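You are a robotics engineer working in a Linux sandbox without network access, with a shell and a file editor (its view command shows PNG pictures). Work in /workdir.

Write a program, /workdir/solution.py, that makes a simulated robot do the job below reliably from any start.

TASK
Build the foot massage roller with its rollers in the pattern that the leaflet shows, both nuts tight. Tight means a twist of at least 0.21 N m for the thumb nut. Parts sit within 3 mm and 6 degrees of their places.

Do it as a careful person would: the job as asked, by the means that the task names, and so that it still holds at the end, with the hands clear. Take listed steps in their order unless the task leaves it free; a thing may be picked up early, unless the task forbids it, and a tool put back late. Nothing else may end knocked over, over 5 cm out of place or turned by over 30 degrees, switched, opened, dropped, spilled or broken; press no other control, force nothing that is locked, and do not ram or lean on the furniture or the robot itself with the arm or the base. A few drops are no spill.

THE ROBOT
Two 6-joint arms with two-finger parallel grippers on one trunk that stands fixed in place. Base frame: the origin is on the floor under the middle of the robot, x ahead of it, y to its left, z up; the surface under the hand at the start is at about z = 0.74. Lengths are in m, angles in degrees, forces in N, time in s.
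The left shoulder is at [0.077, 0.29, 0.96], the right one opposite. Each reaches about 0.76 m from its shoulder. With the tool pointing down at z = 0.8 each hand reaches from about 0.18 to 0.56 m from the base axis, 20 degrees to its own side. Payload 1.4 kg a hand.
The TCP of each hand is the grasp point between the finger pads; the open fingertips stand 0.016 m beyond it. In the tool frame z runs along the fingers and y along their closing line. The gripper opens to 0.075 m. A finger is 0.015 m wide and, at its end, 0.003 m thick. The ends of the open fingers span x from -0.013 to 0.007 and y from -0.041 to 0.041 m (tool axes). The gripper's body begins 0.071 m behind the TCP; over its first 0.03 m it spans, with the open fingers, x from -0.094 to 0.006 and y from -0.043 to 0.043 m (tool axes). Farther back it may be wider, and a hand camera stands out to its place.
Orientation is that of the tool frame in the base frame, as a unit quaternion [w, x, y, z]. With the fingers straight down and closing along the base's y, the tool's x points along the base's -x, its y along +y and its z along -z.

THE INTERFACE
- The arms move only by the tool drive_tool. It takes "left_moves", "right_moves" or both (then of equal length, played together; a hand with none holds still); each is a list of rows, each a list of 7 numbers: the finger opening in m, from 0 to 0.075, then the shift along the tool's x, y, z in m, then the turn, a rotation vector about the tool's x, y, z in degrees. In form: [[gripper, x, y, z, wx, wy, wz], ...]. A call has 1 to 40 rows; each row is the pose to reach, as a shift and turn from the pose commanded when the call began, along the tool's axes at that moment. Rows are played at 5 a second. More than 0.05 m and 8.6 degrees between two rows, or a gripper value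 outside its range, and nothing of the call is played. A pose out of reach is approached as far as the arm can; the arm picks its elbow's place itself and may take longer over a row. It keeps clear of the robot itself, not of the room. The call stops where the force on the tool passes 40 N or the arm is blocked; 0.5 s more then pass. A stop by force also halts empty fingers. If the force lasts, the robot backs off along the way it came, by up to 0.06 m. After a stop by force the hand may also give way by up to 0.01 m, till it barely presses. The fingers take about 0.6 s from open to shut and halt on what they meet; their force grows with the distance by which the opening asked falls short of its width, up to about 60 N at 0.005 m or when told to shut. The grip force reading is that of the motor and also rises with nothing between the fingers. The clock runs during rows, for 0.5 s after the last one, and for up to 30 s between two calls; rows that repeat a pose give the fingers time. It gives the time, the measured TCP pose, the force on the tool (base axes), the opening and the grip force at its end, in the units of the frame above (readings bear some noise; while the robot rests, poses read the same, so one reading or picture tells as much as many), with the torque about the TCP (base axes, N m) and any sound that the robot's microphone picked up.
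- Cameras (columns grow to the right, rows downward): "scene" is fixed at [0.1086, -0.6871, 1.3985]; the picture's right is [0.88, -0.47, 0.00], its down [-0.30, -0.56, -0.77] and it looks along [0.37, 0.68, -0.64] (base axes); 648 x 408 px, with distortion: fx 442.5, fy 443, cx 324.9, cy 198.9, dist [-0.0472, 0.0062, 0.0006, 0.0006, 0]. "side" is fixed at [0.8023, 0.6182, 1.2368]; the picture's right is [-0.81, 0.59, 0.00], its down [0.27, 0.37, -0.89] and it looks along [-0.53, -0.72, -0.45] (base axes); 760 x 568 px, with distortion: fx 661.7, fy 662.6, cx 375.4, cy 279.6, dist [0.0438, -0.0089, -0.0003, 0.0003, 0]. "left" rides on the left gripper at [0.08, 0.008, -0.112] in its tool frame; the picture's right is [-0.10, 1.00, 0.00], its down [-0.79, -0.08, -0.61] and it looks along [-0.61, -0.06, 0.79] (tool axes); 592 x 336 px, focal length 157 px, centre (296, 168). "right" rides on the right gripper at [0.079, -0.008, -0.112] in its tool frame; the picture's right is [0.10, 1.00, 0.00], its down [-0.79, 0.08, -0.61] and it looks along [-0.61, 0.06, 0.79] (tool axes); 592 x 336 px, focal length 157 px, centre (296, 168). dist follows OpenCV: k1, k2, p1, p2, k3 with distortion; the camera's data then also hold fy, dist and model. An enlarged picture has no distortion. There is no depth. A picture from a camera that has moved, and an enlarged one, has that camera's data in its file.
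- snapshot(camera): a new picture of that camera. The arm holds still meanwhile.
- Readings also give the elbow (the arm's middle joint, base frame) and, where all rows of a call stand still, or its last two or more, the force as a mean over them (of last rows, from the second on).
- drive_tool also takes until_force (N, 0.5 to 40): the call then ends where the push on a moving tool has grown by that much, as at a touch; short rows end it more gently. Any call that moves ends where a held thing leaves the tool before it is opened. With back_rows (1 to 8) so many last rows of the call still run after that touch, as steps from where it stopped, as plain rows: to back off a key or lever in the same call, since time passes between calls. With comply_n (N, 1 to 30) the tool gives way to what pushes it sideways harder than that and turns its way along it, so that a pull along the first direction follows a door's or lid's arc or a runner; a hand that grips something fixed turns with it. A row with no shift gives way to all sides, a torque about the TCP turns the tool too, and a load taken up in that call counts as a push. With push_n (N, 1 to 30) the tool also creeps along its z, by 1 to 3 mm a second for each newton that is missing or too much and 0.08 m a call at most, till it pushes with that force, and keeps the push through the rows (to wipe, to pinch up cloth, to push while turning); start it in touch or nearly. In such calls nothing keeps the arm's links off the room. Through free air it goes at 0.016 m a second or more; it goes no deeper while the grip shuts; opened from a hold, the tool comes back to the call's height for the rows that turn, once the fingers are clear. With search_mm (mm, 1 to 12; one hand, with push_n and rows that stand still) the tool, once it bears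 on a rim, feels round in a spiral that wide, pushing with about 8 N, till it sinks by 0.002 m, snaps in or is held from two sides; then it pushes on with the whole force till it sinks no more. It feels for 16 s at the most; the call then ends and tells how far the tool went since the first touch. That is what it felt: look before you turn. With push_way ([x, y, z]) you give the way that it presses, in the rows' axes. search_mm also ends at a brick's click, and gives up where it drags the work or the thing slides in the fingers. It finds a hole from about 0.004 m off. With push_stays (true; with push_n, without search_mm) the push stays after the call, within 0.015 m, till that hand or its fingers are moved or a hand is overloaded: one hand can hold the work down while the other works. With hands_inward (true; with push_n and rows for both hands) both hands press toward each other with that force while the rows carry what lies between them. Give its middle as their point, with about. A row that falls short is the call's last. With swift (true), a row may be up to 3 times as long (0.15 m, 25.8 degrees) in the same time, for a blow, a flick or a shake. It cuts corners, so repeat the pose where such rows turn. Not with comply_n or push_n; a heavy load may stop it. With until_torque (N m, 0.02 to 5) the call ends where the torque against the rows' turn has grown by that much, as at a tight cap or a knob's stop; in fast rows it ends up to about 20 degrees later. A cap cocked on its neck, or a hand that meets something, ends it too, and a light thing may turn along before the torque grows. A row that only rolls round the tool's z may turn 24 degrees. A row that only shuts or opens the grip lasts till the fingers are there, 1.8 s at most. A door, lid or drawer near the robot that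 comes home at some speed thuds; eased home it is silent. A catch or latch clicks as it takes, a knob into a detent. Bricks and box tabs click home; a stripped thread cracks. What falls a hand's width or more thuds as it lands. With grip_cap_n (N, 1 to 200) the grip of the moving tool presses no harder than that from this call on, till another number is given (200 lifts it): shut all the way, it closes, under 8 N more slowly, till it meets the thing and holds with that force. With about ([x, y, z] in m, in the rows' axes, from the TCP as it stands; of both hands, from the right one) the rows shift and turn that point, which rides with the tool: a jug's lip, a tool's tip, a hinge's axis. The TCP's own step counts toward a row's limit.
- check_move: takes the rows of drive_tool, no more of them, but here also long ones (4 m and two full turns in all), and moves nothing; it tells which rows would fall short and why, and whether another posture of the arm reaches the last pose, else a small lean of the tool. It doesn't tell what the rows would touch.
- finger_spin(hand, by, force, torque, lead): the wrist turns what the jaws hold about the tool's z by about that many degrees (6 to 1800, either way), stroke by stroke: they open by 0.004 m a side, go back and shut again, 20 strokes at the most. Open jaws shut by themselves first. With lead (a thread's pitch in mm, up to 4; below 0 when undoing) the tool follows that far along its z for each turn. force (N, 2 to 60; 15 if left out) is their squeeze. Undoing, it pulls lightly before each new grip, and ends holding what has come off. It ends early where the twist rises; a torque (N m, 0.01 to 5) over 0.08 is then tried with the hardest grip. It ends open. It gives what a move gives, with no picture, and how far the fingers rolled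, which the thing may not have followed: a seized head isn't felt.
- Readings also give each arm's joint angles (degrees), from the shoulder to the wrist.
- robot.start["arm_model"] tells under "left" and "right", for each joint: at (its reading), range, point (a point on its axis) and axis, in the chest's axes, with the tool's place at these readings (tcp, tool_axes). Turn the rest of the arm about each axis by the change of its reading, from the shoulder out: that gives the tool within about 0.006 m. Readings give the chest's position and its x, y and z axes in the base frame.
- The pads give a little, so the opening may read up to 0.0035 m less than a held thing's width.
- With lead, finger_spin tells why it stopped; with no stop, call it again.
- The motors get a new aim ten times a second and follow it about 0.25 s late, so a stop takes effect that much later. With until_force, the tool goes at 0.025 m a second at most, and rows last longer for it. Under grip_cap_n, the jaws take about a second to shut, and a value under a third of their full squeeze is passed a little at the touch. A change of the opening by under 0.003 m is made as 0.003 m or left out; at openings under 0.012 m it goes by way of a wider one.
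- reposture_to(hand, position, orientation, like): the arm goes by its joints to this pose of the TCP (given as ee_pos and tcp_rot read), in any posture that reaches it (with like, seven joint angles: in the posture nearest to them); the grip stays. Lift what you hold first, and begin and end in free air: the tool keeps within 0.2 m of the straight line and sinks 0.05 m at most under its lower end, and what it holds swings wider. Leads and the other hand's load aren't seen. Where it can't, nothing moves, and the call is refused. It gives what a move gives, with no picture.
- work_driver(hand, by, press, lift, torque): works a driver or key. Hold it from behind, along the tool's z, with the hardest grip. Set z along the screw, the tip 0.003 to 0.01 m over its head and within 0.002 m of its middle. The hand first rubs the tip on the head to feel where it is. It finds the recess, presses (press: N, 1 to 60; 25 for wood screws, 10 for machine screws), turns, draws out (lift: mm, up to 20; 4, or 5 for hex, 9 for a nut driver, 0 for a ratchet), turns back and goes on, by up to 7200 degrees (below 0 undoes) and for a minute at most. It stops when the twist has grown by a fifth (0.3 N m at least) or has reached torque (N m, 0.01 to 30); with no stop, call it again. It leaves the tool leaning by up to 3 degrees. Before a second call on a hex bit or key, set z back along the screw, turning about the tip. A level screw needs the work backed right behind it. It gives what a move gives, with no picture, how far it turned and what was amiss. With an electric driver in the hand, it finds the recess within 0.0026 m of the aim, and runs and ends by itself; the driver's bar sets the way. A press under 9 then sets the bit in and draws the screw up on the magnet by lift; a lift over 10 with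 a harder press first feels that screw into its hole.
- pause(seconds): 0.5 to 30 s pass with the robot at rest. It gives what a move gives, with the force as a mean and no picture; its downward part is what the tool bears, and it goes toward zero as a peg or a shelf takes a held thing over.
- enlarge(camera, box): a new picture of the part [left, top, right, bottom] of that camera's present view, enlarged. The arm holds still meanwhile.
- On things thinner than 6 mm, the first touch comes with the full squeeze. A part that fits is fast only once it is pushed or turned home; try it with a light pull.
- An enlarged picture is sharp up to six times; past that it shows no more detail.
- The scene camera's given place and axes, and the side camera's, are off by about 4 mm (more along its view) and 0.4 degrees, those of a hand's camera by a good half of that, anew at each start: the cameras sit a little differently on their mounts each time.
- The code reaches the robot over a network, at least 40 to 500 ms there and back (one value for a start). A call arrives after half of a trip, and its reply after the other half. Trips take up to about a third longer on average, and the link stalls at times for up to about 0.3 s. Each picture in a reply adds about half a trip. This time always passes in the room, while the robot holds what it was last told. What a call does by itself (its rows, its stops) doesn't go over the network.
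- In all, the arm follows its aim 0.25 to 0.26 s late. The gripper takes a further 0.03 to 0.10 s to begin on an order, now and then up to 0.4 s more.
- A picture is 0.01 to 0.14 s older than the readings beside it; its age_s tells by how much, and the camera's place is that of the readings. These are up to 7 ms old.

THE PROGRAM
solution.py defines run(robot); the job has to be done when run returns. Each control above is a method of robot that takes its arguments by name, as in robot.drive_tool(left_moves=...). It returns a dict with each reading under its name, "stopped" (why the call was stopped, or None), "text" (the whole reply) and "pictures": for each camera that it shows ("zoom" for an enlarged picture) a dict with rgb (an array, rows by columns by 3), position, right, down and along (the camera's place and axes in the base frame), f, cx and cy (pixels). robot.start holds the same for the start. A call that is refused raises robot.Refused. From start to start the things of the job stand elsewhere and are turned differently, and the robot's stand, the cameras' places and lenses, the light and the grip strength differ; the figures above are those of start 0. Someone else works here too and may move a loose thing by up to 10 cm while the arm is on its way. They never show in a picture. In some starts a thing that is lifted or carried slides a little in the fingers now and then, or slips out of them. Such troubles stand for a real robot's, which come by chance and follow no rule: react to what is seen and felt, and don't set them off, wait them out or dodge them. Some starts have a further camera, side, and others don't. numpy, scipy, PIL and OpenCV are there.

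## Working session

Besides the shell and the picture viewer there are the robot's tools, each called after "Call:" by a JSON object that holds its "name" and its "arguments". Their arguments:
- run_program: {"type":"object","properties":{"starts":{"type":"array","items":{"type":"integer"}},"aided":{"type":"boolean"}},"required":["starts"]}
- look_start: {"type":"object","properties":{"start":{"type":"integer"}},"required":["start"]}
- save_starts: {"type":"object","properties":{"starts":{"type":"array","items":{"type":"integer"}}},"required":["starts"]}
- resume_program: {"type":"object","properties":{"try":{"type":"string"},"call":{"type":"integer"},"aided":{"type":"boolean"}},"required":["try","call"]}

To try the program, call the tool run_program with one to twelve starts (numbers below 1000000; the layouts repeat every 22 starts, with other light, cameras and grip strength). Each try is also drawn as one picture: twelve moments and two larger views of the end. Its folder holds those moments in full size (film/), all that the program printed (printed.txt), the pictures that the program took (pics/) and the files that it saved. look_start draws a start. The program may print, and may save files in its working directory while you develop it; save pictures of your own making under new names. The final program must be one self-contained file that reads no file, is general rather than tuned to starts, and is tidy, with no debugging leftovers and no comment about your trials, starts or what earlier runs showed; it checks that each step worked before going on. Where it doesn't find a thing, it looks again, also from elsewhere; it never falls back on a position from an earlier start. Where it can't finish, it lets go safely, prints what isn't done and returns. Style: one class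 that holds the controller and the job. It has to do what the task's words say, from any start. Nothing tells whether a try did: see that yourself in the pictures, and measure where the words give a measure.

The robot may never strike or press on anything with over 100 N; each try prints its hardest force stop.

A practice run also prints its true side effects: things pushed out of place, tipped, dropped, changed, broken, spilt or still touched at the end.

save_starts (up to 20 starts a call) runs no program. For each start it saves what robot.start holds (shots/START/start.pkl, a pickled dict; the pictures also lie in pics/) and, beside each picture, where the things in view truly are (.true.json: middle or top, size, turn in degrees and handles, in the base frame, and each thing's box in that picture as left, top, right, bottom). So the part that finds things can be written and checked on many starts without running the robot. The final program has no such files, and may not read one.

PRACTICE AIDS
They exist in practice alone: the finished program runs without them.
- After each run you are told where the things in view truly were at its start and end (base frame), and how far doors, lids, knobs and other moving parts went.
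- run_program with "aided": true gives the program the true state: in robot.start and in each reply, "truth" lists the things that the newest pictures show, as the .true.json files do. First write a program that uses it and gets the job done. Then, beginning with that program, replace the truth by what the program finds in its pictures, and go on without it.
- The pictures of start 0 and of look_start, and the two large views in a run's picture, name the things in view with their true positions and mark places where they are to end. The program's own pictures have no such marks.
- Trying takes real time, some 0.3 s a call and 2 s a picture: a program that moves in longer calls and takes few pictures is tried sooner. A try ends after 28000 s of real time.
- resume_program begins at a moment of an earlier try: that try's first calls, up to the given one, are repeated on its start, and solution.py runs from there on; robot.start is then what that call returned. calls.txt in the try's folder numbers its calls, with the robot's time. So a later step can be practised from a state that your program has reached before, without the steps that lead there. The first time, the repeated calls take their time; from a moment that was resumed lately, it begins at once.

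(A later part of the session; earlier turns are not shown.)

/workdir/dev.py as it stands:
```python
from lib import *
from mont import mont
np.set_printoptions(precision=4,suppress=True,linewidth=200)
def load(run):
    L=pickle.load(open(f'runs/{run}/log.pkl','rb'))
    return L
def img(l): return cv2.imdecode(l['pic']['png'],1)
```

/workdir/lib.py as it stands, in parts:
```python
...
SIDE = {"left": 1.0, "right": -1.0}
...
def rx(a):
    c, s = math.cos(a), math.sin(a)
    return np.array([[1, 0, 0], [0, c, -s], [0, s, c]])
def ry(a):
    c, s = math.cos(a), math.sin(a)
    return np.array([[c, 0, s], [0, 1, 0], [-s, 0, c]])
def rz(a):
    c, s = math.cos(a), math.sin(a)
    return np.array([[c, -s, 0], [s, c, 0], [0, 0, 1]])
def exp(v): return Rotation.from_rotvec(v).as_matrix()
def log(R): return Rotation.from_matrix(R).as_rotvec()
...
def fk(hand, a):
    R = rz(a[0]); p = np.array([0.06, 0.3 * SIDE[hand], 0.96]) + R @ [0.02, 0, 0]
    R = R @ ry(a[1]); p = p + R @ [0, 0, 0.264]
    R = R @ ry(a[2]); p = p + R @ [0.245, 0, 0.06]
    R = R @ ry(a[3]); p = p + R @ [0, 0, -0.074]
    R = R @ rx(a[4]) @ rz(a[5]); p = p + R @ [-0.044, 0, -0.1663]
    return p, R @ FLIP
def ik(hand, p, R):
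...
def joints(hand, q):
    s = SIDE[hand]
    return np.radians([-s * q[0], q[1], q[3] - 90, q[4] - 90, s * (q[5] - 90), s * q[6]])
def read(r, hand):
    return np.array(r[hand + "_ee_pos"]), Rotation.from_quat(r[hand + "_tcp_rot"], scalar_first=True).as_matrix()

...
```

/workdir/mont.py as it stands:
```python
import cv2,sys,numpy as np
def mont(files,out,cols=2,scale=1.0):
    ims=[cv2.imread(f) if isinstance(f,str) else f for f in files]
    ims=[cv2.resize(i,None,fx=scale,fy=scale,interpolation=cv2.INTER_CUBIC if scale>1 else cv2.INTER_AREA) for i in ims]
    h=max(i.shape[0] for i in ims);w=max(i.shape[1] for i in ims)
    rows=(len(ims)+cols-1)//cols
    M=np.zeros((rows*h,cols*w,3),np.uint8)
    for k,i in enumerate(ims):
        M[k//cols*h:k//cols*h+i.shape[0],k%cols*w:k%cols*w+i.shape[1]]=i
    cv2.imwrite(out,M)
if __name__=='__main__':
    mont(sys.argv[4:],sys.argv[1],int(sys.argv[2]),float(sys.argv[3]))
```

View /workdir/tmp/m1.png

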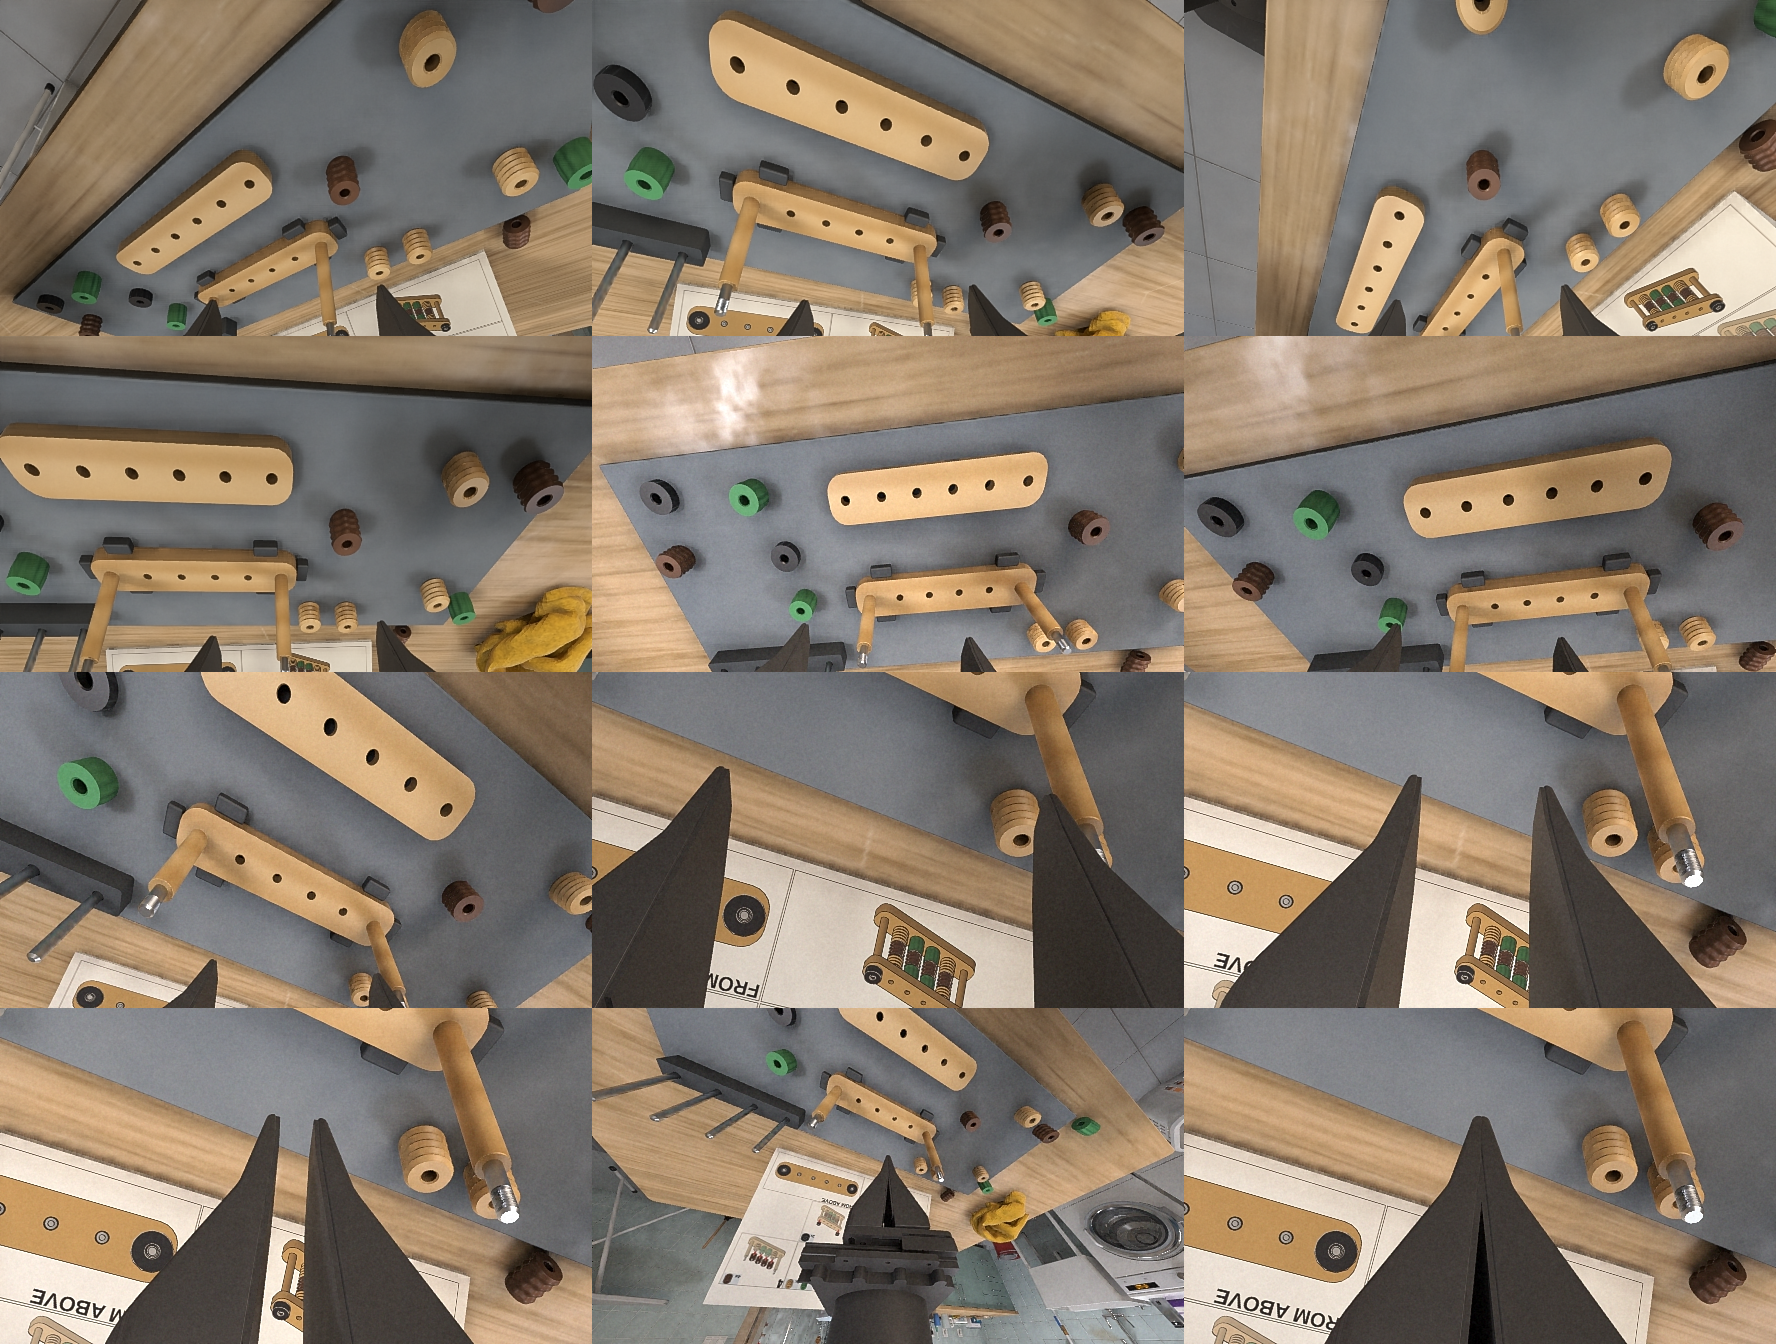

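```bash
cd /workdir; cat >> dev.py <<'E'
def camof(p): return np.array(p['position'],float), np.c_[p['right'],p['down'],p['along']]
def ortho(R):
    u,s,v=np.linalg.svd(R); return u@v
def proj(p,C,R,X):
    d=(np.atleast_2d(X)-C)@R
    return np.c_[p['cx']+p['f']*d[:,0]/d[:,2],p['cy']+p['f']*d[:,1]/d[:,2]]
def rays(p,uv):
    uv=np.atleast_2d(uv); d=np.c_[(uv[:,0]-p['cx'])/p['f'],(uv[:,1]-p['cy'])/p['f'],np.ones(len(uv))]
    return d/np.linalg.norm(d,axis=1)[:,None]
def holes(im,k=31):
    g=cv2.GaussianBlur(im.max(2).astype(np.float32),(0,0),.7)
    cl=cv2.morphologyEx(g,cv2.MORPH_CLOSE,cv2.getStructuringElement(cv2.MORPH_ELLIPSE,(k,k)))
    r=g/(cl+1)
    n,lab,st,ce=cv2.connectedComponentsWithStats((r<.68).astype(np.uint8))
    out=[]
    for i in range(1,n):
        if st[i,4]<12 or st[i,4]>k*k: continue
        x,y,w,h,a=st[i]
        yy,xx=np.nonzero(lab[y:y+h,x:x+w]==i)
        e=np.linalg.eigvalsh(np.cov(xx,yy)+np.eye(2)/12)
        fill=a/(4*np.pi*np.sqrt(e[0]*e[1]))
        if fill<.9 or e[1]/e[0]>7: continue
        out.append([ce[i,0],ce[i,1],4*np.sqrt(e[1])])
    return np.array(out).reshape(-1,3)
E
cat > tmp/a.py <<'E'
from dev import *
for run in ('005_start0','005_start3'):
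  L=load(run)
  D={l['n']:l for l in L if 'pic' in l}
  for n in (3,5,10,12):
    p=D[n]['pic'];C,R=camof(p);H=holes(img(D[n]),41)
    d=rays(p,H[:,:2])@R.T; X=C+d*((.77-C[2])/d[:,2])[:,None]
    print(n,np.c_[X[:,:2],H[:,2]*((X-C)@R[:,2])/p['f']].round(4).tolist())
E
./py tmp/a.py
```

```text
3 [[0.6974, 0.118, 0.0188], [0.4921, 0.2252, 0.0092], [0.5224, 0.1588, 0.0152], [0.537, 0.1237, 0.0093], [0.5368, 0.074, 0.0094], [0.4025, 0.0946, 0.0105], [0.3852, 0.0724, 0.0053], [0.4574, 0.0184, 0.0112], [0.4548, -0.0157, 0.0081], [0.348, 0.0078, 0.0092], [0.4547, -0.0501, 0.0082], [0.3479, -0.0274, 0.0093]]
5 [[0.5546, -0.029, 0.0259], [0.4529, 0.0385, 0.0077], [0.4576, 0.0191, 0.0122], [0.4548, -0.0157, 0.0083], [0.348, 0.0078, 0.0091], [0.4547, -0.05, 0.0081], [0.3479, -0.0276, 0.0092], [0.4245, -0.116, 0.0054], [0.4425, -0.1488, 0.018], [0.4211, -0.1614, 0.0054], [0.3476, -0.1304, 0.0091], [0.3474, -0.1657, 0.0091], [0.4177, -0.2067, 0.0054]]
10 [[0.3988, -0.3641, 0.004], [0.4413, -0.2566, 0.0093], [0.4083, -0.2057, 0.0236], [0.3486, -0.1238, 0.0089], [0.3485, -0.0901, 0.009], [0.3483, -0.0565, 0.0089], [0.4512, -0.1173, 0.008], [0.3482, -0.0228, 0.0089], [0.4512, -0.0835, 0.0082], [0.3481, 0.0119, 0.0091], [0.4511, -0.0497, 0.0082], [0.451, -0.0158, 0.0082], [0.3807, 0.0601, 0.0093], [0.5144, 0.0405, 0.0093]]
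12 [[0.3486, -0.1237, 0.0088], [0.3485, -0.0901, 0.0089], [0.3484, -0.0564, 0.0091], [0.4513, -0.1172, 0.0082], [0.3482, -0.0228, 0.009], [0.4512, -0.0834, 0.0082], [0.3481, 0.0119, 0.009], [0.4511, -0.0496, 0.0081], [0.451, -0.0158, 0.0081], [0.3807, 0.0602, 0.0094]]
3 [[0.3701, 0.1927, 0.0084], [0.3441, 0.039, 0.009], [0.3492, 0.0042, 0.0089], [0.3542, -0.0295, 0.0092], [0.3592, -0.0631, 0.0092], [0.3642, -0.0969, 0.0091], [0.3695, -0.1309, 0.0079], [0.461, 0.0756, 0.01], [0.4507, 0.0218, 0.0116], [0.4477, -0.0113, 0.0082], [0.4476, -0.0454, 0.0081], [0.4476, -0.0795, 0.0083], [0.4476, -0.1136, 0.0083], [0.5386, 0.0942, 0.0098]]
5 [[0.3441, 0.039, 0.0091], [0.3492, 0.0043, 0.0091], [0.3542, -0.0295, 0.009], [0.3593, -0.0632, 0.0091], [0.3643, -0.0969, 0.0091], [0.3694, -0.1314, 0.0091], [0.4477, -0.0112, 0.0082], [0.4477, -0.0454, 0.0083], [0.4476, -0.0796, 0.0082], [0.4475, -0.1136, 0.0082], [0.4451, -0.1671, 0.0077]]
10 [[0.5693, -0.3454, 0.0113], [0.6676, -0.2786, 0.005], [0.6685, -0.235, 0.0051], [0.6945, -0.1652, 0.0194], [0.6485, -0.1142, 0.0034], [0.6023, -0.0964, 0.0061], [0.454, -0.125, 0.008], [0.454, -0.0909, 0.0081], [0.4539, -0.0568, 0.008], [0.3678, -0.1047, 0.009], [0.4539, -0.0229, 0.0082], [0.3627, -0.0711, 0.0091], [0.473, 0.0275, 0.0169], [0.3577, -0.0374, 0.0089], [0.4872, 0.0379, 0.0093], [0.3526, -0.0039, 0.0089], [0.3474, 0.0306, 0.009]]
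12 [[0.454, -0.125, 0.0082], [0.373, -0.1392, 0.009], [0.4539, -0.091, 0.0081], [0.3678, -0.1046, 0.009], [0.4538, -0.0567, 0.0081], [0.4539, -0.0227, 0.008], [0.3628, -0.071, 0.009], [0.3577, -0.0375, 0.009], [0.3525, -0.0038, 0.009], [0.3473, 0.0307, 0.009]]
```

```bash
cd /workdir; cat > tmp/ba.py <<'E'
from dev import *
import sys
from scipy.optimize import least_squares
from scipy.spatial import cKDTree
from scipy.sparse import lil_matrix
run=sys.argv[1]
L=load(run)
import json
T=json.load(open(f'shots/{run.split("start")[1]}/pics/000_scene.true.json'))['things']
Y=np.array([-.086,-.051,-.017,.017,.051,.086])
top={'005_start0':(.348,-.076,0),'005_start3':(.3585,-.050,.147)}[run]
X=[[.45,-.068+y,.77] for y in Y[1:5]]+[[top[0]-y*np.sin(top[2]),top[1]+y*np.cos(top[2]),.77] for y in Y]+[[*t['centre'][:2],.7835] for t in T if 'axle' not in t['name'] and t['tilt']<3]
X=np.array(X)
views=[]
for l in L:
    if 'pic' not in l or l['name']!='enlarge': continue
    p=l['pic']
    if l['k']['box'][0]==222: continue
    C,R=camof(p);R=ortho(R);H=holes(img(l),31)
    if len(H)<6: continue
    B=rays(p,H[:,:2]);tree=cKDTree(B)
    d=(X-C)@R; d/=np.linalg.norm(d,axis=1)[:,None]
    best=(0,)
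    for i in range(len(X)):
        for j in range(len(B)):
            if d[i]@B[j]<np.cos(.14): continue
            Q=exp(np.cross(d[i],B[j]))
            for th in (.04,.025):
                e,k=tree.query(d@Q.T); m=e<th
                if m.sum()<3: break
                Q=Rotation.align_vectors(B[k[m]],d[m])[0].as_matrix()
            e,k=tree.query(d@Q.T); sc=np.exp(-(e/.02)**2).sum()
            if sc>best[0]: best=(sc,Q)
    if best[0]<3: continue
    R1=R@best[1].T; C1=C.copy()
    for th in (.03,.012,.005):
        d=(X-C1)@R1; d/=np.linalg.norm(d,axis=1)[:,None]
        e,k=tree.query(d); m=e<th
        if m.sum()<4: break
        s=least_squares(lambda x:np.r_[(proj(p,C1+x[:3],exp(x[3:])@R1,X[m])-H[k[m],:2]).ravel(),(C1+x[:3]-C)/.03],np.zeros(6),loss='soft_l1',f_scale=.5,x_scale=.001)
        C1=C1+s.x[:3];R1=exp(s.x[3:])@R1
    if m.sum()<7: continue
    views.append(dict(l=l,p=p,C0=C,R0=R,C=C1,R=R1,i=np.nonzero(m)[0],uv=H[k[m],:2]))
nv=len(views)
def res(x):
    P=X+x[6*nv:].reshape(-1,3);r=[]
    for j,v in enumerate(views):
        y=x[6*j:6*j+6]; r.append((proj(v['p'],v['C']+y[:3],exp(y[3:])@v['R'],P[v['i']])-v['uv']).ravel()/.3)
    r.append((P-X)[10:].ravel()/.0003)
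    return np.concatenate(r)
s=least_squares(res,np.zeros(6*nv+X.size),loss='soft_l1',x_scale=.001,max_nfev=25)
P=X+s.x[6*nv:].reshape(-1,3);print(P[:10],np.median(abs(s.fun))*.3)
out=[]
for j,v in enumerate(views):
    y=s.x[6*j:6*j+6];C=v['C']+y[:3];R=exp(y[3:])@v['R'];h=v['l']['k']['camera']
    out.append(dict(n=v['l']['n'],h=h,C=C,R=R,C0=v['C0'],R0=v['R0'],last=v['l']['last'],m=len(v['i'])))
    if h not in SIDE: continue
    p,Q=read(v['l']['last'],h);E=R@v['R0'].T;pt=C+E@(p-v['C0'])
    if len(sys.argv)>2: print(v['l']['n'],h[0],len(v['i']),np.degrees(joints(h,v['l']['last'][h+'_joint angles'])).round(0),'tcp',((pt-p)*1e3).round(1),'rot tool',np.degrees(Q.T@log(E)).round(2))
pickle.dump((out,P),open(f'tmp/ba_{run}.pkl','wb'))
E
./py tmp/ba.py 005_start0 1; ./py tmp/ba.py 005_start3
```

```text
[[ 0.4502 -0.1188  0.7698]
 [ 0.4503 -0.0848  0.7698]
 [ 0.4503 -0.0509  0.77  ]
 [ 0.4503 -0.0171  0.7701]
 [ 0.3461 -0.1628  0.7693]
 [ 0.3462 -0.1277  0.7694]
 [ 0.3462 -0.0937  0.7696]
 [ 0.3464 -0.0596  0.7699]
 [ 0.3466 -0.0256  0.7701]
 [ 0.3468  0.0093  0.7704]] 0.1624867910788339
18 l 10 [-44.  -0.  24. -51.   4.  10.] tcp [ 2.3  4.1 -2.8] rot tool [-2.71 -0.58 -3.04]
20 l 12 [-39.  28. -17. -24.  -4. -18.] tcp [-0.9  0.1 -2.5] rot tool [-3.01  1.33 -3.08]
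22 l 11 [-55.  43. -39.  -9.  19.  78.] tcp [11.7  7.7  0.7] rot tool [-1.23 -0.61 -2.93]
24 l 11 [-39.  32. -21. -20.   1.   2.] tcp [ 1.5 -0.1 -2.6] rot tool [-3.19  0.52 -3.05]
26 l 8 [-42.  39. -30. -16.   4.  34.] tcp [ 8.   0.9 -2.2] rot tool [-3.19  0.07 -3.2 ]
28 l 12 [-44.  40. -40.  -9.  -0.  -3.] tcp [ 1.7  2.9 -3.8] rot tool [-3.25  0.54 -3.3 ]
30 l 12 [-34.  19.   2. -36.  -7. -23.] tcp [-0.6  1.1 -2. ] rot tool [-2.6   1.54 -3.15]
32 l 11 [-39.  38. -31. -13.   1.  12.] tcp [ 3.7  0.2 -2.8] rot tool [-3.24  0.16 -3.36]
34 l 11 [-45.  32. -18. -26.   5.  24.] tcp [ 7.1  4.2 -1.3] rot tool [-2.41  0.41 -2.9 ]
36 l 8 [-50.  25.  -8. -32.  11.  35.] tcp [ 6.9  3.9 -1.5] rot tool [-2.53 -0.37 -2.87]
38 l 12 [-43.  37. -32. -15.   1.   3.] tcp [ 1.5  1.1 -3. ] rot tool [-3.04  0.39 -3.01]
40 l 13 [-42.  23. -11. -27.   0.  -1.] tcp [ 3.3  3.6 -2.9] rot tool [-2.32  0.63 -2.85]
42 l 8 [-52.  17.   3. -34.  20.  56.] tcp [11.8  4.9  3.4] rot tool [-2.32 -0.13 -2.35]
44 l 9 [-41.  -5.  30. -54.   4.   6.] tcp [ 0.9  3.4 -3.7] rot tool [-2.61 -0.82 -2.81]
46 l 8 [-50.  35. -30. -14.  11.  50.] tcp [ 4.   7.5 -1.8] rot tool [-1.59 -1.83 -2.62]
48 l 11 [-50.  30. -22. -15.  14.  61.] tcp [9.  3.7 0.8] rot tool [-2.16 -0.77 -2.32]
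50 l 10 [-42.  37. -27. -19.   3.  19.] tcp [ 7.1  3.5 -1.2] rot tool [-2.14  0.77 -2.66]
52 l 10 [-43.  35. -28. -15.   4.  19.] tcp [ 5.8  1.4 -3.4] rot tool [-3.23  0.17 -3.22]
54 l 11 [-46.  16.   1. -36.   4.  14.] tcp [ 4.5  1.1 -2.1] rot tool [-3.04  0.3  -3.27]
56 l 11 [-43.  14.   7. -44.  -1.  -4.] tcp [ 4.   4.4 -3.5] rot tool [-1.89  0.64 -2.8 ]
58 l 10 [-31.  10.  14. -47. -16. -33.] tcp [-1.1  2.8 -5. ] rot tool [-2.1   1.29 -3.32]
60 l 12 [-42.  35. -34. -12.  -2. -11.] tcp [ 0.2  1.8 -3.7] rot tool [-3.1   0.89 -3.26]
63 l 13 [-44.  45. -44. -10.  -0.   1.] tcp [ 5.2  6.8 -3.8] rot tool [-1.5   0.52 -2.78]
66 l 13 [-44.  43. -44. -11.  -0.   1.] tcp [ 5.7  7.1 -3. ] rot tool [-1.45  0.42 -2.9 ]
69 l 13 [-44.  45. -45. -10.  -0.   1.] tcp [ 5.3  6.6 -3.7] rot tool [-1.58  0.64 -2.81]
72 l 13 [-44.  43. -44. -11.   0.   2.] tcp [ 4.6  5.3 -2.7] rot tool [-1.36  0.54 -2.64]
75 l 12 [-44.  45. -44. -10.   0.   2.] tcp [ 2.9  5.7 -4.1] rot tool [-1.6   0.24 -2.59]
78 l 13 [-44.  44. -43. -11.   0.   2.] tcp [ 4.2  5.1 -2.9] rot tool [-1.45  0.58 -2.59]
81 l 13 [-43.  44. -43. -11.  -0.   1.] tcp [ 4.9  7.3 -3.8] rot tool [-1.57  0.33 -2.89]
84 l 12 [-44.  39. -35. -18.  -0.   2.] tcp [ 4.1  6.9 -4.4] rot tool [-1.67  0.22 -2.92]
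87 l 13 [-44.  39. -35. -18.   0.   1.] tcp [ 4.   5.3 -3.1] rot tool [-1.43  0.64 -2.6 ]
90 l 13 [-44.  39. -34. -18.   1.   2.] tcp [ 4.   5.2 -3.4] rot tool [-1.63  0.59 -2.61]
93 l 13 [-44.  37. -34. -18.   1.   2.] tcp [ 5.2  5.8 -2.6] rot tool [-1.34  0.64 -2.64]
96 l 13 [-44.  38. -34. -18.   1.   2.] tcp [ 5.8  6.4 -3.1] rot tool [-1.62  0.61 -2.93]
168 r 14 [ 34.  20.  -9. -15.  -9. -67.] tcp [9.6 1.  1.8] rot tool [3.39 3.43 3.59]
170 r 12 [ 34.  19.  -3. -20. -12. -67.] tcp [7.1 2.7 0.8] rot tool [3.37 3.4  3.13]
172 r 11 [ 35.  -5.  25. -41.  -8. -17.] tcp [ 3.2 -1.5  3.6] rot tool [0.05 5.04 3.97]
174 r 12 [ 27.  25. -20.  -8.  -2. -35.] tcp [8.4 3.5 4.2] rot tool [1.43 4.52 3.68]
176 r 11 [ 28.  16.   1. -26.  -5. -31.] tcp [4.6 0.2 3.1] rot tool [0.81 4.62 3.89]
178 r 10 [ 36.  11.  10. -32. -12. -46.] tcp [7.2 0.3 1.9] rot tool [2.21 5.04 3.28]
182 r 13 [ 47.  22.  -9. -16. -19. -80.] tcp [ 8.2 -0.2 -1.4] rot tool [3.83 2.17 3.18]
184 r 9 [ 20.  25. -10. -18.  -2. -33.] tcp [6.4 4.2 3.8] rot tool [1.52 4.23 3.82]
186 r 9 [ 17.  -1.  18. -32.   3.  13.] tcp [ 3.4 -0.4  4.9] rot tool [-2.46  4.41  4.25]
188 r 11 [ 19.  26. -15. -13.  -0. -43.] tcp [9.9 3.6 3.5] rot tool [2.28 4.04 4.08]
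190 r 10 [ 27.   8.   9. -29.  -4. -22.] tcp [6.7 1.5 4.2] rot tool [0.43 5.55 4.02]
192 r 10 [ 30.  34. -27.  -9.  -0.  25.] tcp [  9.5 -11.   -3.7] rot tool [-5.47  1.95  3.81]
196 r 7 [ 20.  10.   4. -24.   4.  23.] tcp [-3.1 -5.7  5.2] rot tool [-2.49  2.07  4.26]
198 r 10 [ 30.  34. -22. -14.   2.  28.] tcp [  6.5 -10.4  -3.5] rot tool [-5.37  1.31  4.02]
200 r 10 [ 23.  19.  -9. -14.  -1. -12.] tcp [9.2 5.7 5.2] rot tool [-0.19  5.9   3.94]
204 r 10 [ 31.  10.  11. -32. -10. -43.] tcp [7.4 1.6 2.2] rot tool [2.21 5.12 3.42]
206 r 10 [ 22.  34. -21. -12.   1. -51.] tcp [8.5 4.3 2.3] rot tool [2.5  3.45 3.86]
208 r 12 [ 27.  31. -23.  -9.  -0. -40.] tcp [7.5 2.9 2.3] rot tool [1.67 3.98 4.21]
210 r 9 [ 22.  15.   2. -24.  -2. -17.] tcp [5.  5.2 4.5] rot tool [0.36 5.19 3.91]
225 r 7 [ 31.  38. -32. -18.  -1.  -6.] tcp [-3.7 -4.3 -2. ] rot tool [-0.29  2.17  3.71]
243 r 7 [ 32.  38. -32. -17.  -1.  -6.] tcp [-5.  -4.1 -3. ] rot tool [-0.37  1.88  3.58]
[[ 0.4499 -0.1212  0.7703]
 [ 0.4498 -0.0872  0.7701]
 [ 0.4498 -0.0532  0.7701]
 [ 0.4498 -0.0192  0.77  ]
 [ 0.3705 -0.1391  0.7692]
 [ 0.3653 -0.1045  0.7693]
 [ 0.3604 -0.0709  0.7692]
 [ 0.3554 -0.0373  0.7692]
 [ 0.3503 -0.0036  0.7693]
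 [ 0.3452  0.031   0.7693]] 0.05555030917901149/workdir/tmp/ba.py:31: UserWarning: Optimal rotation is not uniquely or poorly defined for the given sets of vectors.
  Q=Rotation.align_vectors(B[k[m]],d[m])[0].as_matrix()
/workdir/tmp/ba.py:31: UserWarning: Optimal rotation is not uniquely or poorly defined for the given sets of vectors.
  Q=Rotation.align_vectors(B[k[m]],d[m])[0].as_matrix()
```

```bash
cd /workdir; cat > tmp/fit.py <<'E'
from dev import *
import sys
from scipy.optimize import least_squares
np.set_printoptions(precision=2)
def frames(hand,a):
    O=[];A=[]
    p=np.array([0.06,0.3*SIDE[hand],.96]);O.append(p);A.append(np.array([0,0,1.]))
    R=rz(a[0]);p=p+R@[.02,0,0];O.append(p);A.append(R[:,1])
    R=R@ry(a[1]);p=p+R@[0,0,.264];O.append(p);A.append(R[:,1])
    R=R@ry(a[2]);p=p+R@[.245,0,.06];O.append(p);A.append(R[:,1])
    R=R@ry(a[3]);p=p+R@[0,0,-.074];O.append(p);A.append(R[:,0])
    R=R@rx(a[4]);O.append(p);A.append(R[:,2])
    R=R@rz(a[5])
    com=[O[0],(O[1]+O[2])/2,(O[2]+O[3])/2,(O[3]+O[4])/2,p+R@[0,0,-.03],p+R@[0,0,-.08]]
    m=[0,1.2,.9,.45,.35,.6]
    tau=[sum(np.cross(com[k]-O[j],[0,0,-9.81*m[k]])@A[j] for k in range(j,6)) for j in range(6)]
    return np.array(tau)
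for run in ('005_start0','005_start3'):
  out,P=pickle.load(open(f'tmp/ba_{run}.pkl','rb'))
  L=load(run)
  for h in SIDE:
    dirs={};prev=None
    for l in L:
        a=joints(h,l['last'][h+'_joint angles'])
        if prev is not None and l['name']=='drive_tool': d=a-prev
        elif prev is None: d=a*0
        dirs[l['n']]=d;prev=a
    V=[v for v in out if v['h']==h and v['m']>=9]
    for v in V:
        p,Q=read(v['last'],h); v['a']=ik(h,p,Q); v['tau']=frames(h,v['a']); v['cm']=Q.T@(v['C0']-p); v['cr']=Q.T@v['R0']
    def res(x,v):
        R=v['R']@v['cr'].T@exp(-x[3:6]); p=v['C']-R@(v['cm']+x[:3])-x[6:9]
        return np.degrees(ik(h,p,R)-v['a'])
    def f(x):
        E=np.array([res(x,v) for v in V]); E=E-E.mean(0)
        return np.r_[(E/[.1,.2,.3,.3,.5,.3]).ravel(),x[:3]/.02,x[3:6]/.005,x[6:]/.02]
    s=least_squares(f,np.zeros(9),x_scale=.001)
    print(run,h,s.x*1e3,np.mean([res(s.x,v) for v in V],0),np.std([res(s.x,v) for v in V],0))
    if run=='005_start3':
      for v in V: print(v['n'],'err',res(s.x,v),'dir',np.degrees(dirs[v['n']]).round(0),'tau',v['tau'][1:5])
E
./py tmp/fit.py
```

```text
005_start0 left [-10.85  -5.5  -22.17 -12.53  -5.43  -0.07  -1.73  -5.44 -47.82] [ 1.66 -0.66 -3.79  5.23  1.07  1.32] [0.5  0.55 0.96 0.68 0.81 0.67]
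005_start0 right [11.62  2.05  8.64 -0.82 10.53  0.39 18.51 -6.51 41.89] [-0.37  4.31  1.   -1.16  1.61 -3.68] [0.55 0.84 1.13 0.78 1.04 0.64]
005_start3 left [ 2.65  2.1  -8.25 -0.38 -2.4  -0.03 -3.87  1.31 -1.85] [-0.1   0.55 -0.5  -0.63  0.59  0.76] [0.14 0.18 0.31 0.22 0.08 0.08]
18 err [ 0.04  0.41 -0.46 -0.58  0.55  0.63] dir [-77.  -2.  22. -47.   4.  42.] tau [ 5.16  5.15  0.64 -0.04]
20 err [-0.21  0.47 -0.52 -0.67  0.67  0.78] dir [  6.  28. -42.  28.  -9. -28.] tau [8.41 4.89 0.32 0.04]
22 err [-0.04  0.79 -0.72 -0.59  0.55  0.81] dir [-16.  14. -20.  14.  23.  95.] tau [ 9.69  4.63  0.12 -0.19]
24 err [-0.3   0.47 -0.37 -0.76  0.72  0.85] dir [ 17.  -9.  16. -10. -18. -76.] tau [ 8.85  4.78  0.21 -0.  ]
26 err [ 0.    0.79 -1.01 -0.27  0.46  0.8 ] dir [-3.  6. -9.  4.  4. 33.] tau [ 9.48  4.74  0.18 -0.04]
28 err [ 0.08  0.68 -0.74 -0.56  0.7   0.81] dir [ -2.   1. -10.   7.  -4. -37.] tau [9.54 4.68 0.23 0.  ]
30 err [-0.18  0.61 -0.69 -0.47  0.66  0.71] dir [  9. -22.  42. -27.  -7. -20.] tau [7.3  4.94 0.39 0.07]
32 err [ 0.06  0.33 -0.25 -0.8   0.47  0.76] dir [ -5.  19. -32.  22.   8.  35.] tau [ 9.29  4.71  0.17 -0.01]
34 err [ 0.04  0.73 -0.75 -0.37  0.48  0.69] dir [ -6.  -5.  12. -12.   4.  12.] tau [ 8.87  4.87  0.29 -0.05]
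36 err [ 0.02  0.59 -0.56 -0.46  0.53  0.66] dir [-5. -7. 11. -7.  6. 10.] tau [ 8.11  4.94  0.37 -0.11]
38 err [-0.28  0.5  -0.51 -0.68  0.74  0.86] dir [  7.  13. -25.  18. -10. -31.] tau [ 9.34  4.76  0.24 -0.01]
40 err [-0.22  0.8  -0.94 -0.26  0.63  0.75] dir [  1. -14.  21. -12.  -1.  -5.] tau [7.91 4.94 0.36 0.  ]
42 err [-0.03  0.37 -0.17 -0.84  0.58  0.74] dir [-10.  -6.  14.  -7.  20.  57.] tau [ 7.08  4.88  0.33 -0.19]
44 err [-0.19  0.25 -0.35 -0.59  0.59  0.61] dir [ 11. -22.  27. -20. -16. -49.] tau [ 4.51  5.17  0.68 -0.03]
46 err [-0.16  0.33 -0.04 -0.96  0.76  0.89] dir [ -9.  39. -59.  39.   7.  44.] tau [ 9.    4.76  0.24 -0.11]
48 err [-0.38  0.59 -0.47 -0.65  0.66  0.96] dir [ 0. -4.  7. -1.  3. 11.] tau [ 8.51  4.73  0.17 -0.13]
50 err [-0.27  0.48 -0.48 -0.57  0.68  0.8 ] dir [  8.   7.  -6.  -3. -10. -42.] tau [ 9.3   4.78  0.22 -0.03]
52 err [-0.01  0.56 -0.49 -0.62  0.67  0.84] dir [-0. -2.  0.  3.  0.  1.] tau [ 9.04  4.76  0.21 -0.03]
54 err [-0.02  0.62 -0.73 -0.34  0.58  0.83] dir [ -3. -19.  28. -20.   1.  -5.] tau [ 7.12  5.03  0.46 -0.04]
56 err [-0.18  0.5  -0.45 -0.57  0.65  0.63] dir [  2.  -2.   6.  -8.  -6. -18.] tau [6.94 5.1  0.55 0.01]
58 err [-0.24  0.63 -0.73 -0.45  0.65  0.75] dir [ 13.  -4.   8.  -4. -15. -29.] tau [6.33 5.05 0.55 0.15]
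60 err [ 0.12  0.46 -0.37 -0.81  0.46  0.68] dir [-11.  25. -49.  35.  14.  22.] tau [9.06 4.74 0.27 0.02]
63 err [-0.04  0.37  0.1  -1.05  0.66  0.79] dir [-1. -6. 15. -6.  0.  1.] tau [10.08  4.67  0.22  0.  ]
66 err [ 0.09  0.86 -1.08 -0.35  0.51  0.71] dir [-2.  1. -4.  1.  0.  2.] tau [9.85 4.71 0.28 0.  ]
69 err [ 0.05  0.52 -0.29 -0.81  0.54  0.73] dir [-0. -1.  9. -6.  0.  0.] tau [10.03  4.67  0.23  0.  ]
72 err [-0.24  0.22  0.09 -1.08  0.54  0.77] dir [  1.   4. -11.   4.   0.  -0.] tau [ 9.87  4.69  0.29 -0.  ]
75 err [-0.3   0.64 -0.58 -0.64  0.61  0.79] dir [ 1. -2.  7. -2. -0. -1.] tau [10.04  4.66  0.22 -0.  ]
78 err [-0.25  0.53 -0.48 -0.71  0.58  0.81] dir [ 0.  0. -7.  5.  0. -0.] tau [ 9.91  4.68  0.27 -0.  ]
81 err [ 0.05  0.9  -1.16 -0.32  0.53  0.74] dir [-2.  0. -0.  0.  6.  1.] tau [9.92 4.67 0.27 0.  ]
84 err [ 0.09  0.68 -0.58 -0.6   0.49  0.69] dir [  0. -10.  20. -15.   0.   0.] tau [9.58 4.85 0.34 0.  ]
87 err [-0.16  0.57 -0.44 -0.66  0.55  0.65] dir [0. 0. 0. 0. 0. 6.] tau [ 9.56  4.85  0.34 -0.  ]
90 err [-0.21  0.73 -0.76 -0.44  0.58  0.71] dir [ 2.  0.  0. -0. -7. -2.] tau [ 9.55  4.85  0.34 -0.01]
93 err [-0.24  0.41 -0.29 -0.83  0.61  0.73] dir [  0.   6. -13.  11.  -0.  -0.] tau [ 9.37  4.89  0.39 -0.01]
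96 err [ 0.01  0.22  0.1  -1.06  0.6   0.77] dir [-0.  0.  0.  0. -0. -5.] tau [ 9.42  4.88  0.38 -0.  ]
005_start3 right [ 1.47  0.47 -1.65 -0.98 -0.42 -0.02 13.39  5.89 -4.35] [ 0.61 -0.32  0.41  3.22 -2.05  3.2 ] [0.3  0.19 0.28 0.18 0.32 0.32]
168 err [ 0.61 -0.2   0.14  3.31 -1.85  3.12] dir [ 65.  17. -10. -12.  -9. -98.] tau [7.21 4.69 0.12 0.09]
170 err [ 0.92 -0.31  0.43  3.15 -1.81  3.09] dir [-0. -1.  6. -4. -2.  0.] tau [7.06 4.68 0.11 0.11]
172 err [ 0.41 -0.46  0.19  3.53 -2.05  3.27] dir [  1. -24.  28. -21.   4.  50.] tau [4.38 5.07 0.51 0.07]
174 err [ 0.8  -0.24  0.14  3.26 -2.08  3.25] dir [ -7.  29. -43.  32.   5. -18.] tau [7.67 4.61 0.08 0.02]
176 err [ 0.47 -0.44  0.49  3.23 -1.92  3.15] dir [  1.  -8.  19. -16.  -3.   4.] tau [6.82 4.78 0.21 0.05]
178 err [ 0.42 -0.48  0.54  3.21 -1.78  3.35] dir [  7.  -5.   9.  -7.  -7. -15.] tau [6.24 4.82 0.28 0.12]
180 err [ 0.5  -0.37  0.09  3.51 -2.14  3.44] dir [-18.  -8.  10.  -8.  22.  74.] tau [ 5.29  4.95  0.43 -0.09]
182 err [ 0.6  -0.33  0.48  3.07 -1.77  3.1 ] dir [  29.   19.  -29.   24.  -29. -109.] tau [7.38 4.67 0.1  0.19]
184 err [ 0.83 -0.31  0.33  3.18 -2.14  3.09] dir [-28.   4.  -1.  -2.  17.  47.] tau [7.83 4.64 0.06 0.02]
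186 err [ 0.53 -0.65  0.36  3.3  -2.11  3.42] dir [ -3. -26.  28. -15.   6.  46.] tau [ 4.8   4.95  0.38 -0.03]
188 err [ 0.49 -0.31  0.31  3.05 -2.05  3.21] dir [  3.  28. -33.  20.  -4. -56.] tau [7.96 4.6  0.03 0.  ]
190 err [ 0.46 -0.4   0.36  3.27 -1.94  3.17] dir [  8. -19.  24. -16.  -4.  21.] tau [5.9  4.86 0.28 0.05]
192 err [ 0.22 -0.31  0.37  3.   -2.06  3.36] dir [  3.  26. -36.  20.   5.  48.] tau [ 8.81  4.59  0.04 -0.  ]
194 err [ 0.6  -0.28  0.47  3.09 -2.08  3.41] dir [-2. -1.  4. -2.  0. -3.] tau [ 8.72  4.57 -0.01 -0.  ]
196 err [ 0.55 -0.29  0.03  3.47 -2.15  3.38] dir [ -8. -24.  26. -13.   4.   1.] tau [ 6.08  4.82  0.24 -0.04]
198 err [ 0.16 -0.15  0.09  3.26 -1.88  3.43] dir [ 10.  23. -25.   9.  -2.   5.] tau [ 8.7   4.65  0.07 -0.02]
200 err [ 0.81 -0.52  0.57  3.08 -2.03  3.16] dir [ -7. -14.  12.   0.  -3. -40.] tau [7.09 4.68 0.12 0.01]
202 err [ 1.98 -0.92  0.21  3.62 -3.76  1.48] dir [-5. -3.  9. -8.  6. 49.] tau [ 6.77  4.75  0.17 -0.06]
204 err [ 0.38 -0.41  0.39  3.2  -1.72  3.38] dir [ 13.  -6.  10.  -9. -16. -80.] tau [6.11 4.83 0.28 0.1 ]
206 err [ 0.79 -0.   -0.02  3.24 -2.06  3.27] dir [ -9.  25. -32.  20.  11.  -9.] tau [ 8.78  4.56 -0.01 -0.01]
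208 err [ 0.46 -0.08  0.19  3.11 -1.88  3.21] dir [ 5. -3. -1.  3. -2. 11.] tau [8.45 4.57 0.01 0.01]
210 err [ 0.77 -0.35  0.29  3.33 -1.9   3.2 ] dir [ -4. -17.  25. -16.  -2.  23.] tau [6.63 4.76 0.19 0.02]
213 err [ 0.37 -0.37  0.99  2.96 -2.03  3.33] dir [ 1. -4.  9. -3.  0. -0.] tau [9.66 4.76 0.21 0.01]
216 err [ 0.69 -0.03  0.44  3.32 -1.99  3.24] dir [-1. -2.  6. -2.  0.  1.] tau [9.61 4.77 0.21 0.01]
219 err [ 0.71 -0.06  0.47  3.27 -2.    3.23] dir [ 0. -0.  6. -5.  0.  0.] tau [9.58 4.77 0.21 0.01]
222 err [ 0.73 -0.09  0.16  3.43 -2.04  3.21] dir [-1.  3. -7.  2.  0.  0.] tau [9.44 4.82 0.28 0.01]
225 err [ 0.38 -0.08  0.16  3.44 -2.1   3.25] dir [ 2.  0. -4.  1. -0. -1.] tau [9.37 4.82 0.28 0.01]
228 err [ 0.44 -0.41  0.71  3.11 -2.15  3.21] dir [ 0.  1. -4.  4.  0.  0.] tau [9.47 4.8  0.26 0.01]
231 err [ 0.75 -0.18  0.61  3.17 -2.11  3.19] dir [-2. -0.  2. -1.  6.  2.] tau [9.59 4.77 0.22 0.01]
234 err [ 0.58 -0.3   0.78  3.09 -1.94  3.29] dir [  0.  -9.  17. -11.  -0.   0.] tau [9.62 4.77 0.22 0.01]
237 err [ 0.51 -0.64  1.36  2.71 -2.1   3.13] dir [0. 0. 0. 0. 0. 6.] tau [9.6  4.77 0.22 0.01]
240 err [ 0.33 -0.23  0.62  3.14 -1.9   3.32] dir [ 2.  0. -1.  1. -6. -2.] tau [9.57 4.79 0.23 0.  ]
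243 err [ 0.62 -0.46  0.75  3.05 -2.17  3.22] dir [ -0.   6. -11.  10.   0.   0.] tau [9.44 4.82 0.27 0.01]
246 err [ 0.67 -0.26  0.55  3.22 -2.08  3.3 ] dir [-0.  0. -1.  0.  0. -5.] tau [9.53 4.8  0.26 0.01]
```

```bash
cd /workdir; cat > tmp/fit2.py <<'E'
exec(open('tmp/fit.py').read().split("for run in")[0])
for run in ('005_start0','005_start3'):
  out,P=pickle.load(open(f'tmp/ba_{run}.pkl','rb'))
  L=load(run)
  for h in SIDE:
    dirs={};prev=None;d=np.zeros(6)
    for l in L:
        p,R=l['cmd'][h]
        if prev is not None and l['name']=='drive_tool' and h+'_moves' in l['k']:
            w=log(prev[1].T@R);A=[ik(h,prev[0]+(p-prev[0])*t,prev[1]@exp(w*t)) for t in np.linspace(0,1,30)]
            if any(a is None for a in A): d=d*np.nan
            else:
              d=np.nan_to_num(d)
              for a,b in zip(A,A[1:]): d=np.clip(d+np.degrees(b-a)/[.6,1.2,1.2,1,1,1],-1,1)
        dirs[l['n']]=d;prev=(p,R)
    V=[v for v in out if v['h']==h and v['m']>=8 and not np.isnan(dirs[v['n']]).any() and v['n']!=202]
    for v in V:
        p,Q=read(v['last'],h); v['a']=ik(h,p,Q); v['tau']=frames(h,v['a']); v['cm']=Q.T@(v['C0']-p); v['cr']=Q.T@v['R0'];v['d']=dirs[v['n']]
    def res(x,v):
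        p,R=fk(h,v['a']+x[:6]-x[6:12]*v['d']+x[12:18]*v['tau'])
        C=p+R@(v['cm']+x[18:21])+x[24:27];Rc=R@exp(x[21:24])@v['cr']
        E=v['R']@Rc.T
        return np.r_[(v['C']+E@(p-C)-p)*1e3,np.degrees(log(E))]
    for name,sg in (('all',[.1]*6+[.02]*6+[.003,.003,.003,.01,.01,.01]+[.002]*3+[.004]*3+[.005]*3),('nobase',[.1]*6+[.02]*6+[.003,.003,.003,.01,.01,.01]+[.002]*3+[.004]*3+[.0001]*3),('noback',[.1]*6+[.00001]*6+[.003,.003,.003,.01,.01,.01]+[.002]*3+[.004]*3+[.0001]*3)):
      s=least_squares(lambda x:np.r_[(np.array([res(x,v) for v in V])/[.5,.5,.5,.12,.12,.12]).ravel(),x/sg],np.zeros(27),x_scale=.001)
      x=s.x;print(run,h,name,len(V),'rms',np.std([res(x,v) for v in V],0))
      if name!='noback':print('   off',np.degrees(x[:6]),'back',np.degrees(x[6:12]),'comp',np.degrees(x[12:18]),'cam',x[18:21]*1e3,np.degrees(x[21:24]),x[24:]*1e3)
E
./py tmp/fit2.py
```

```text
005_start0 left all 22 rms [1.71 1.44 1.38 0.34 0.46 0.29]
   off [-0.73 -3.93 -1.89  1.97  1.8   3.83] back [0.04 0.11 0.12 0.13 0.01 0.06] comp [-0.    0.22  0.51 -0.18  1.41 -0.  ] cam [-6.12 -5.37 -1.52] [-1.16  0.29  0.14] [  9.95   2.84 -15.29]
005_start0 left nobase 22 rms [1.75 1.67 1.42 0.37 0.48 0.3 ]
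   off [ 0.28 -1.96 -1.49 -0.05  1.85  2.83] back [0.03 0.11 0.14 0.09 0.01 0.05] comp [ 0.    0.1   0.65 -0.77  1.19 -0.  ] cam [-6.04 -4.09  2.64] [-0.86  0.35  0.11] [ 0.09  0.03 -0.02]
005_start0 left noback 22 rms [1.76 1.71 1.4  0.37 0.49 0.31]
005_start0 right all 18 rms [1.09 1.46 1.14 0.7  0.42 0.26]
   off [-0.5   4.84 -1.89  1.79  2.32 -3.55] back [ 0.27  0.15  0.11  0.18  0.18 -0.06] comp [ 0.   -0.01  0.11  0.99  1.31 -0.  ] cam [ 8.26 -0.04  1.94] [-0.1  -1.05 -0.02] [16.35 -4.33 23.97]
005_start0 right nobase 18 rms [1.58 2.74 1.22 0.76 0.38 0.32]
   off [ -1.85   7.63 -10.68   5.72   2.24  -2.17] back [ 0.4  -0.   -0.25 -0.06  0.17 -0.08] comp [ 0.   -0.09  0.65  0.48 -0.48  0.  ] cam [ 4.56 -0.3  -8.63] [-0.2  -0.84 -0.  ] [0.28 0.01 0.07]
005_start0 right noback 18 rms [1.72 3.6  1.18 0.81 0.45 0.26]
005_start3 left all 22 rms [0.23 0.24 0.31 0.04 0.07 0.05]
   off [-0.11 -0.09 -0.04 -1.01  0.57  0.68] back [0.16 0.04 0.01 0.04 0.1  0.04] comp [-0.    0.06 -0.01  0.46  0.1  -0.  ] cam [ 4.54  2.86 -5.27] [-0.05 -0.23 -0.07] [-3.12 -0.27  2.65]
005_start3 left nobase 22 rms [0.26 0.32 0.3  0.06 0.07 0.05]
   off [-0.39 -0.81  0.3  -0.63  0.57  0.95] back [0.17 0.04 0.01 0.05 0.11 0.04] comp [ 0.    0.1  -0.08  0.7   0.26 -0.  ] cam [ 4.92  2.67 -5.39] [-0.12 -0.27 -0.07] [-0.03  0.    0.  ]
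005_start3 left noback 22 rms [0.64 0.65 0.4  0.09 0.1  0.13]
005_start3 right all 33 rms [0.34 0.29 0.29 0.06 0.08 0.05]
   off [ 0.73 -0.83  0.28  3.22 -1.96  3.09] back [ 0.17  0.04 -0.03  0.03  0.1   0.05] comp [-0.    0.1  -0.07  0.64  0.6   0.  ] cam [ 3.01  0.18 -1.98] [ 0.02 -0.01 -0.02] [14.19  4.93 -4.55]
005_start3 right nobase 33 rms [0.85 1.14 0.91 0.2  0.27 0.09]
   off [ 0.35  3.31 -4.85  2.17 -1.99  3.49] back [ 0.21 -0.04 -0.18 -0.1   0.07  0.06] comp [-0.   -0.09  0.63 -0.76 -2.01 -0.  ] cam [-0.03  0.4  -6.65] [-0.01  0.51 -0.03] [0.38 0.28 0.04]
005_start3 right noback 33 rms [1.11 1.6  0.93 0.22 0.27 0.15]
```

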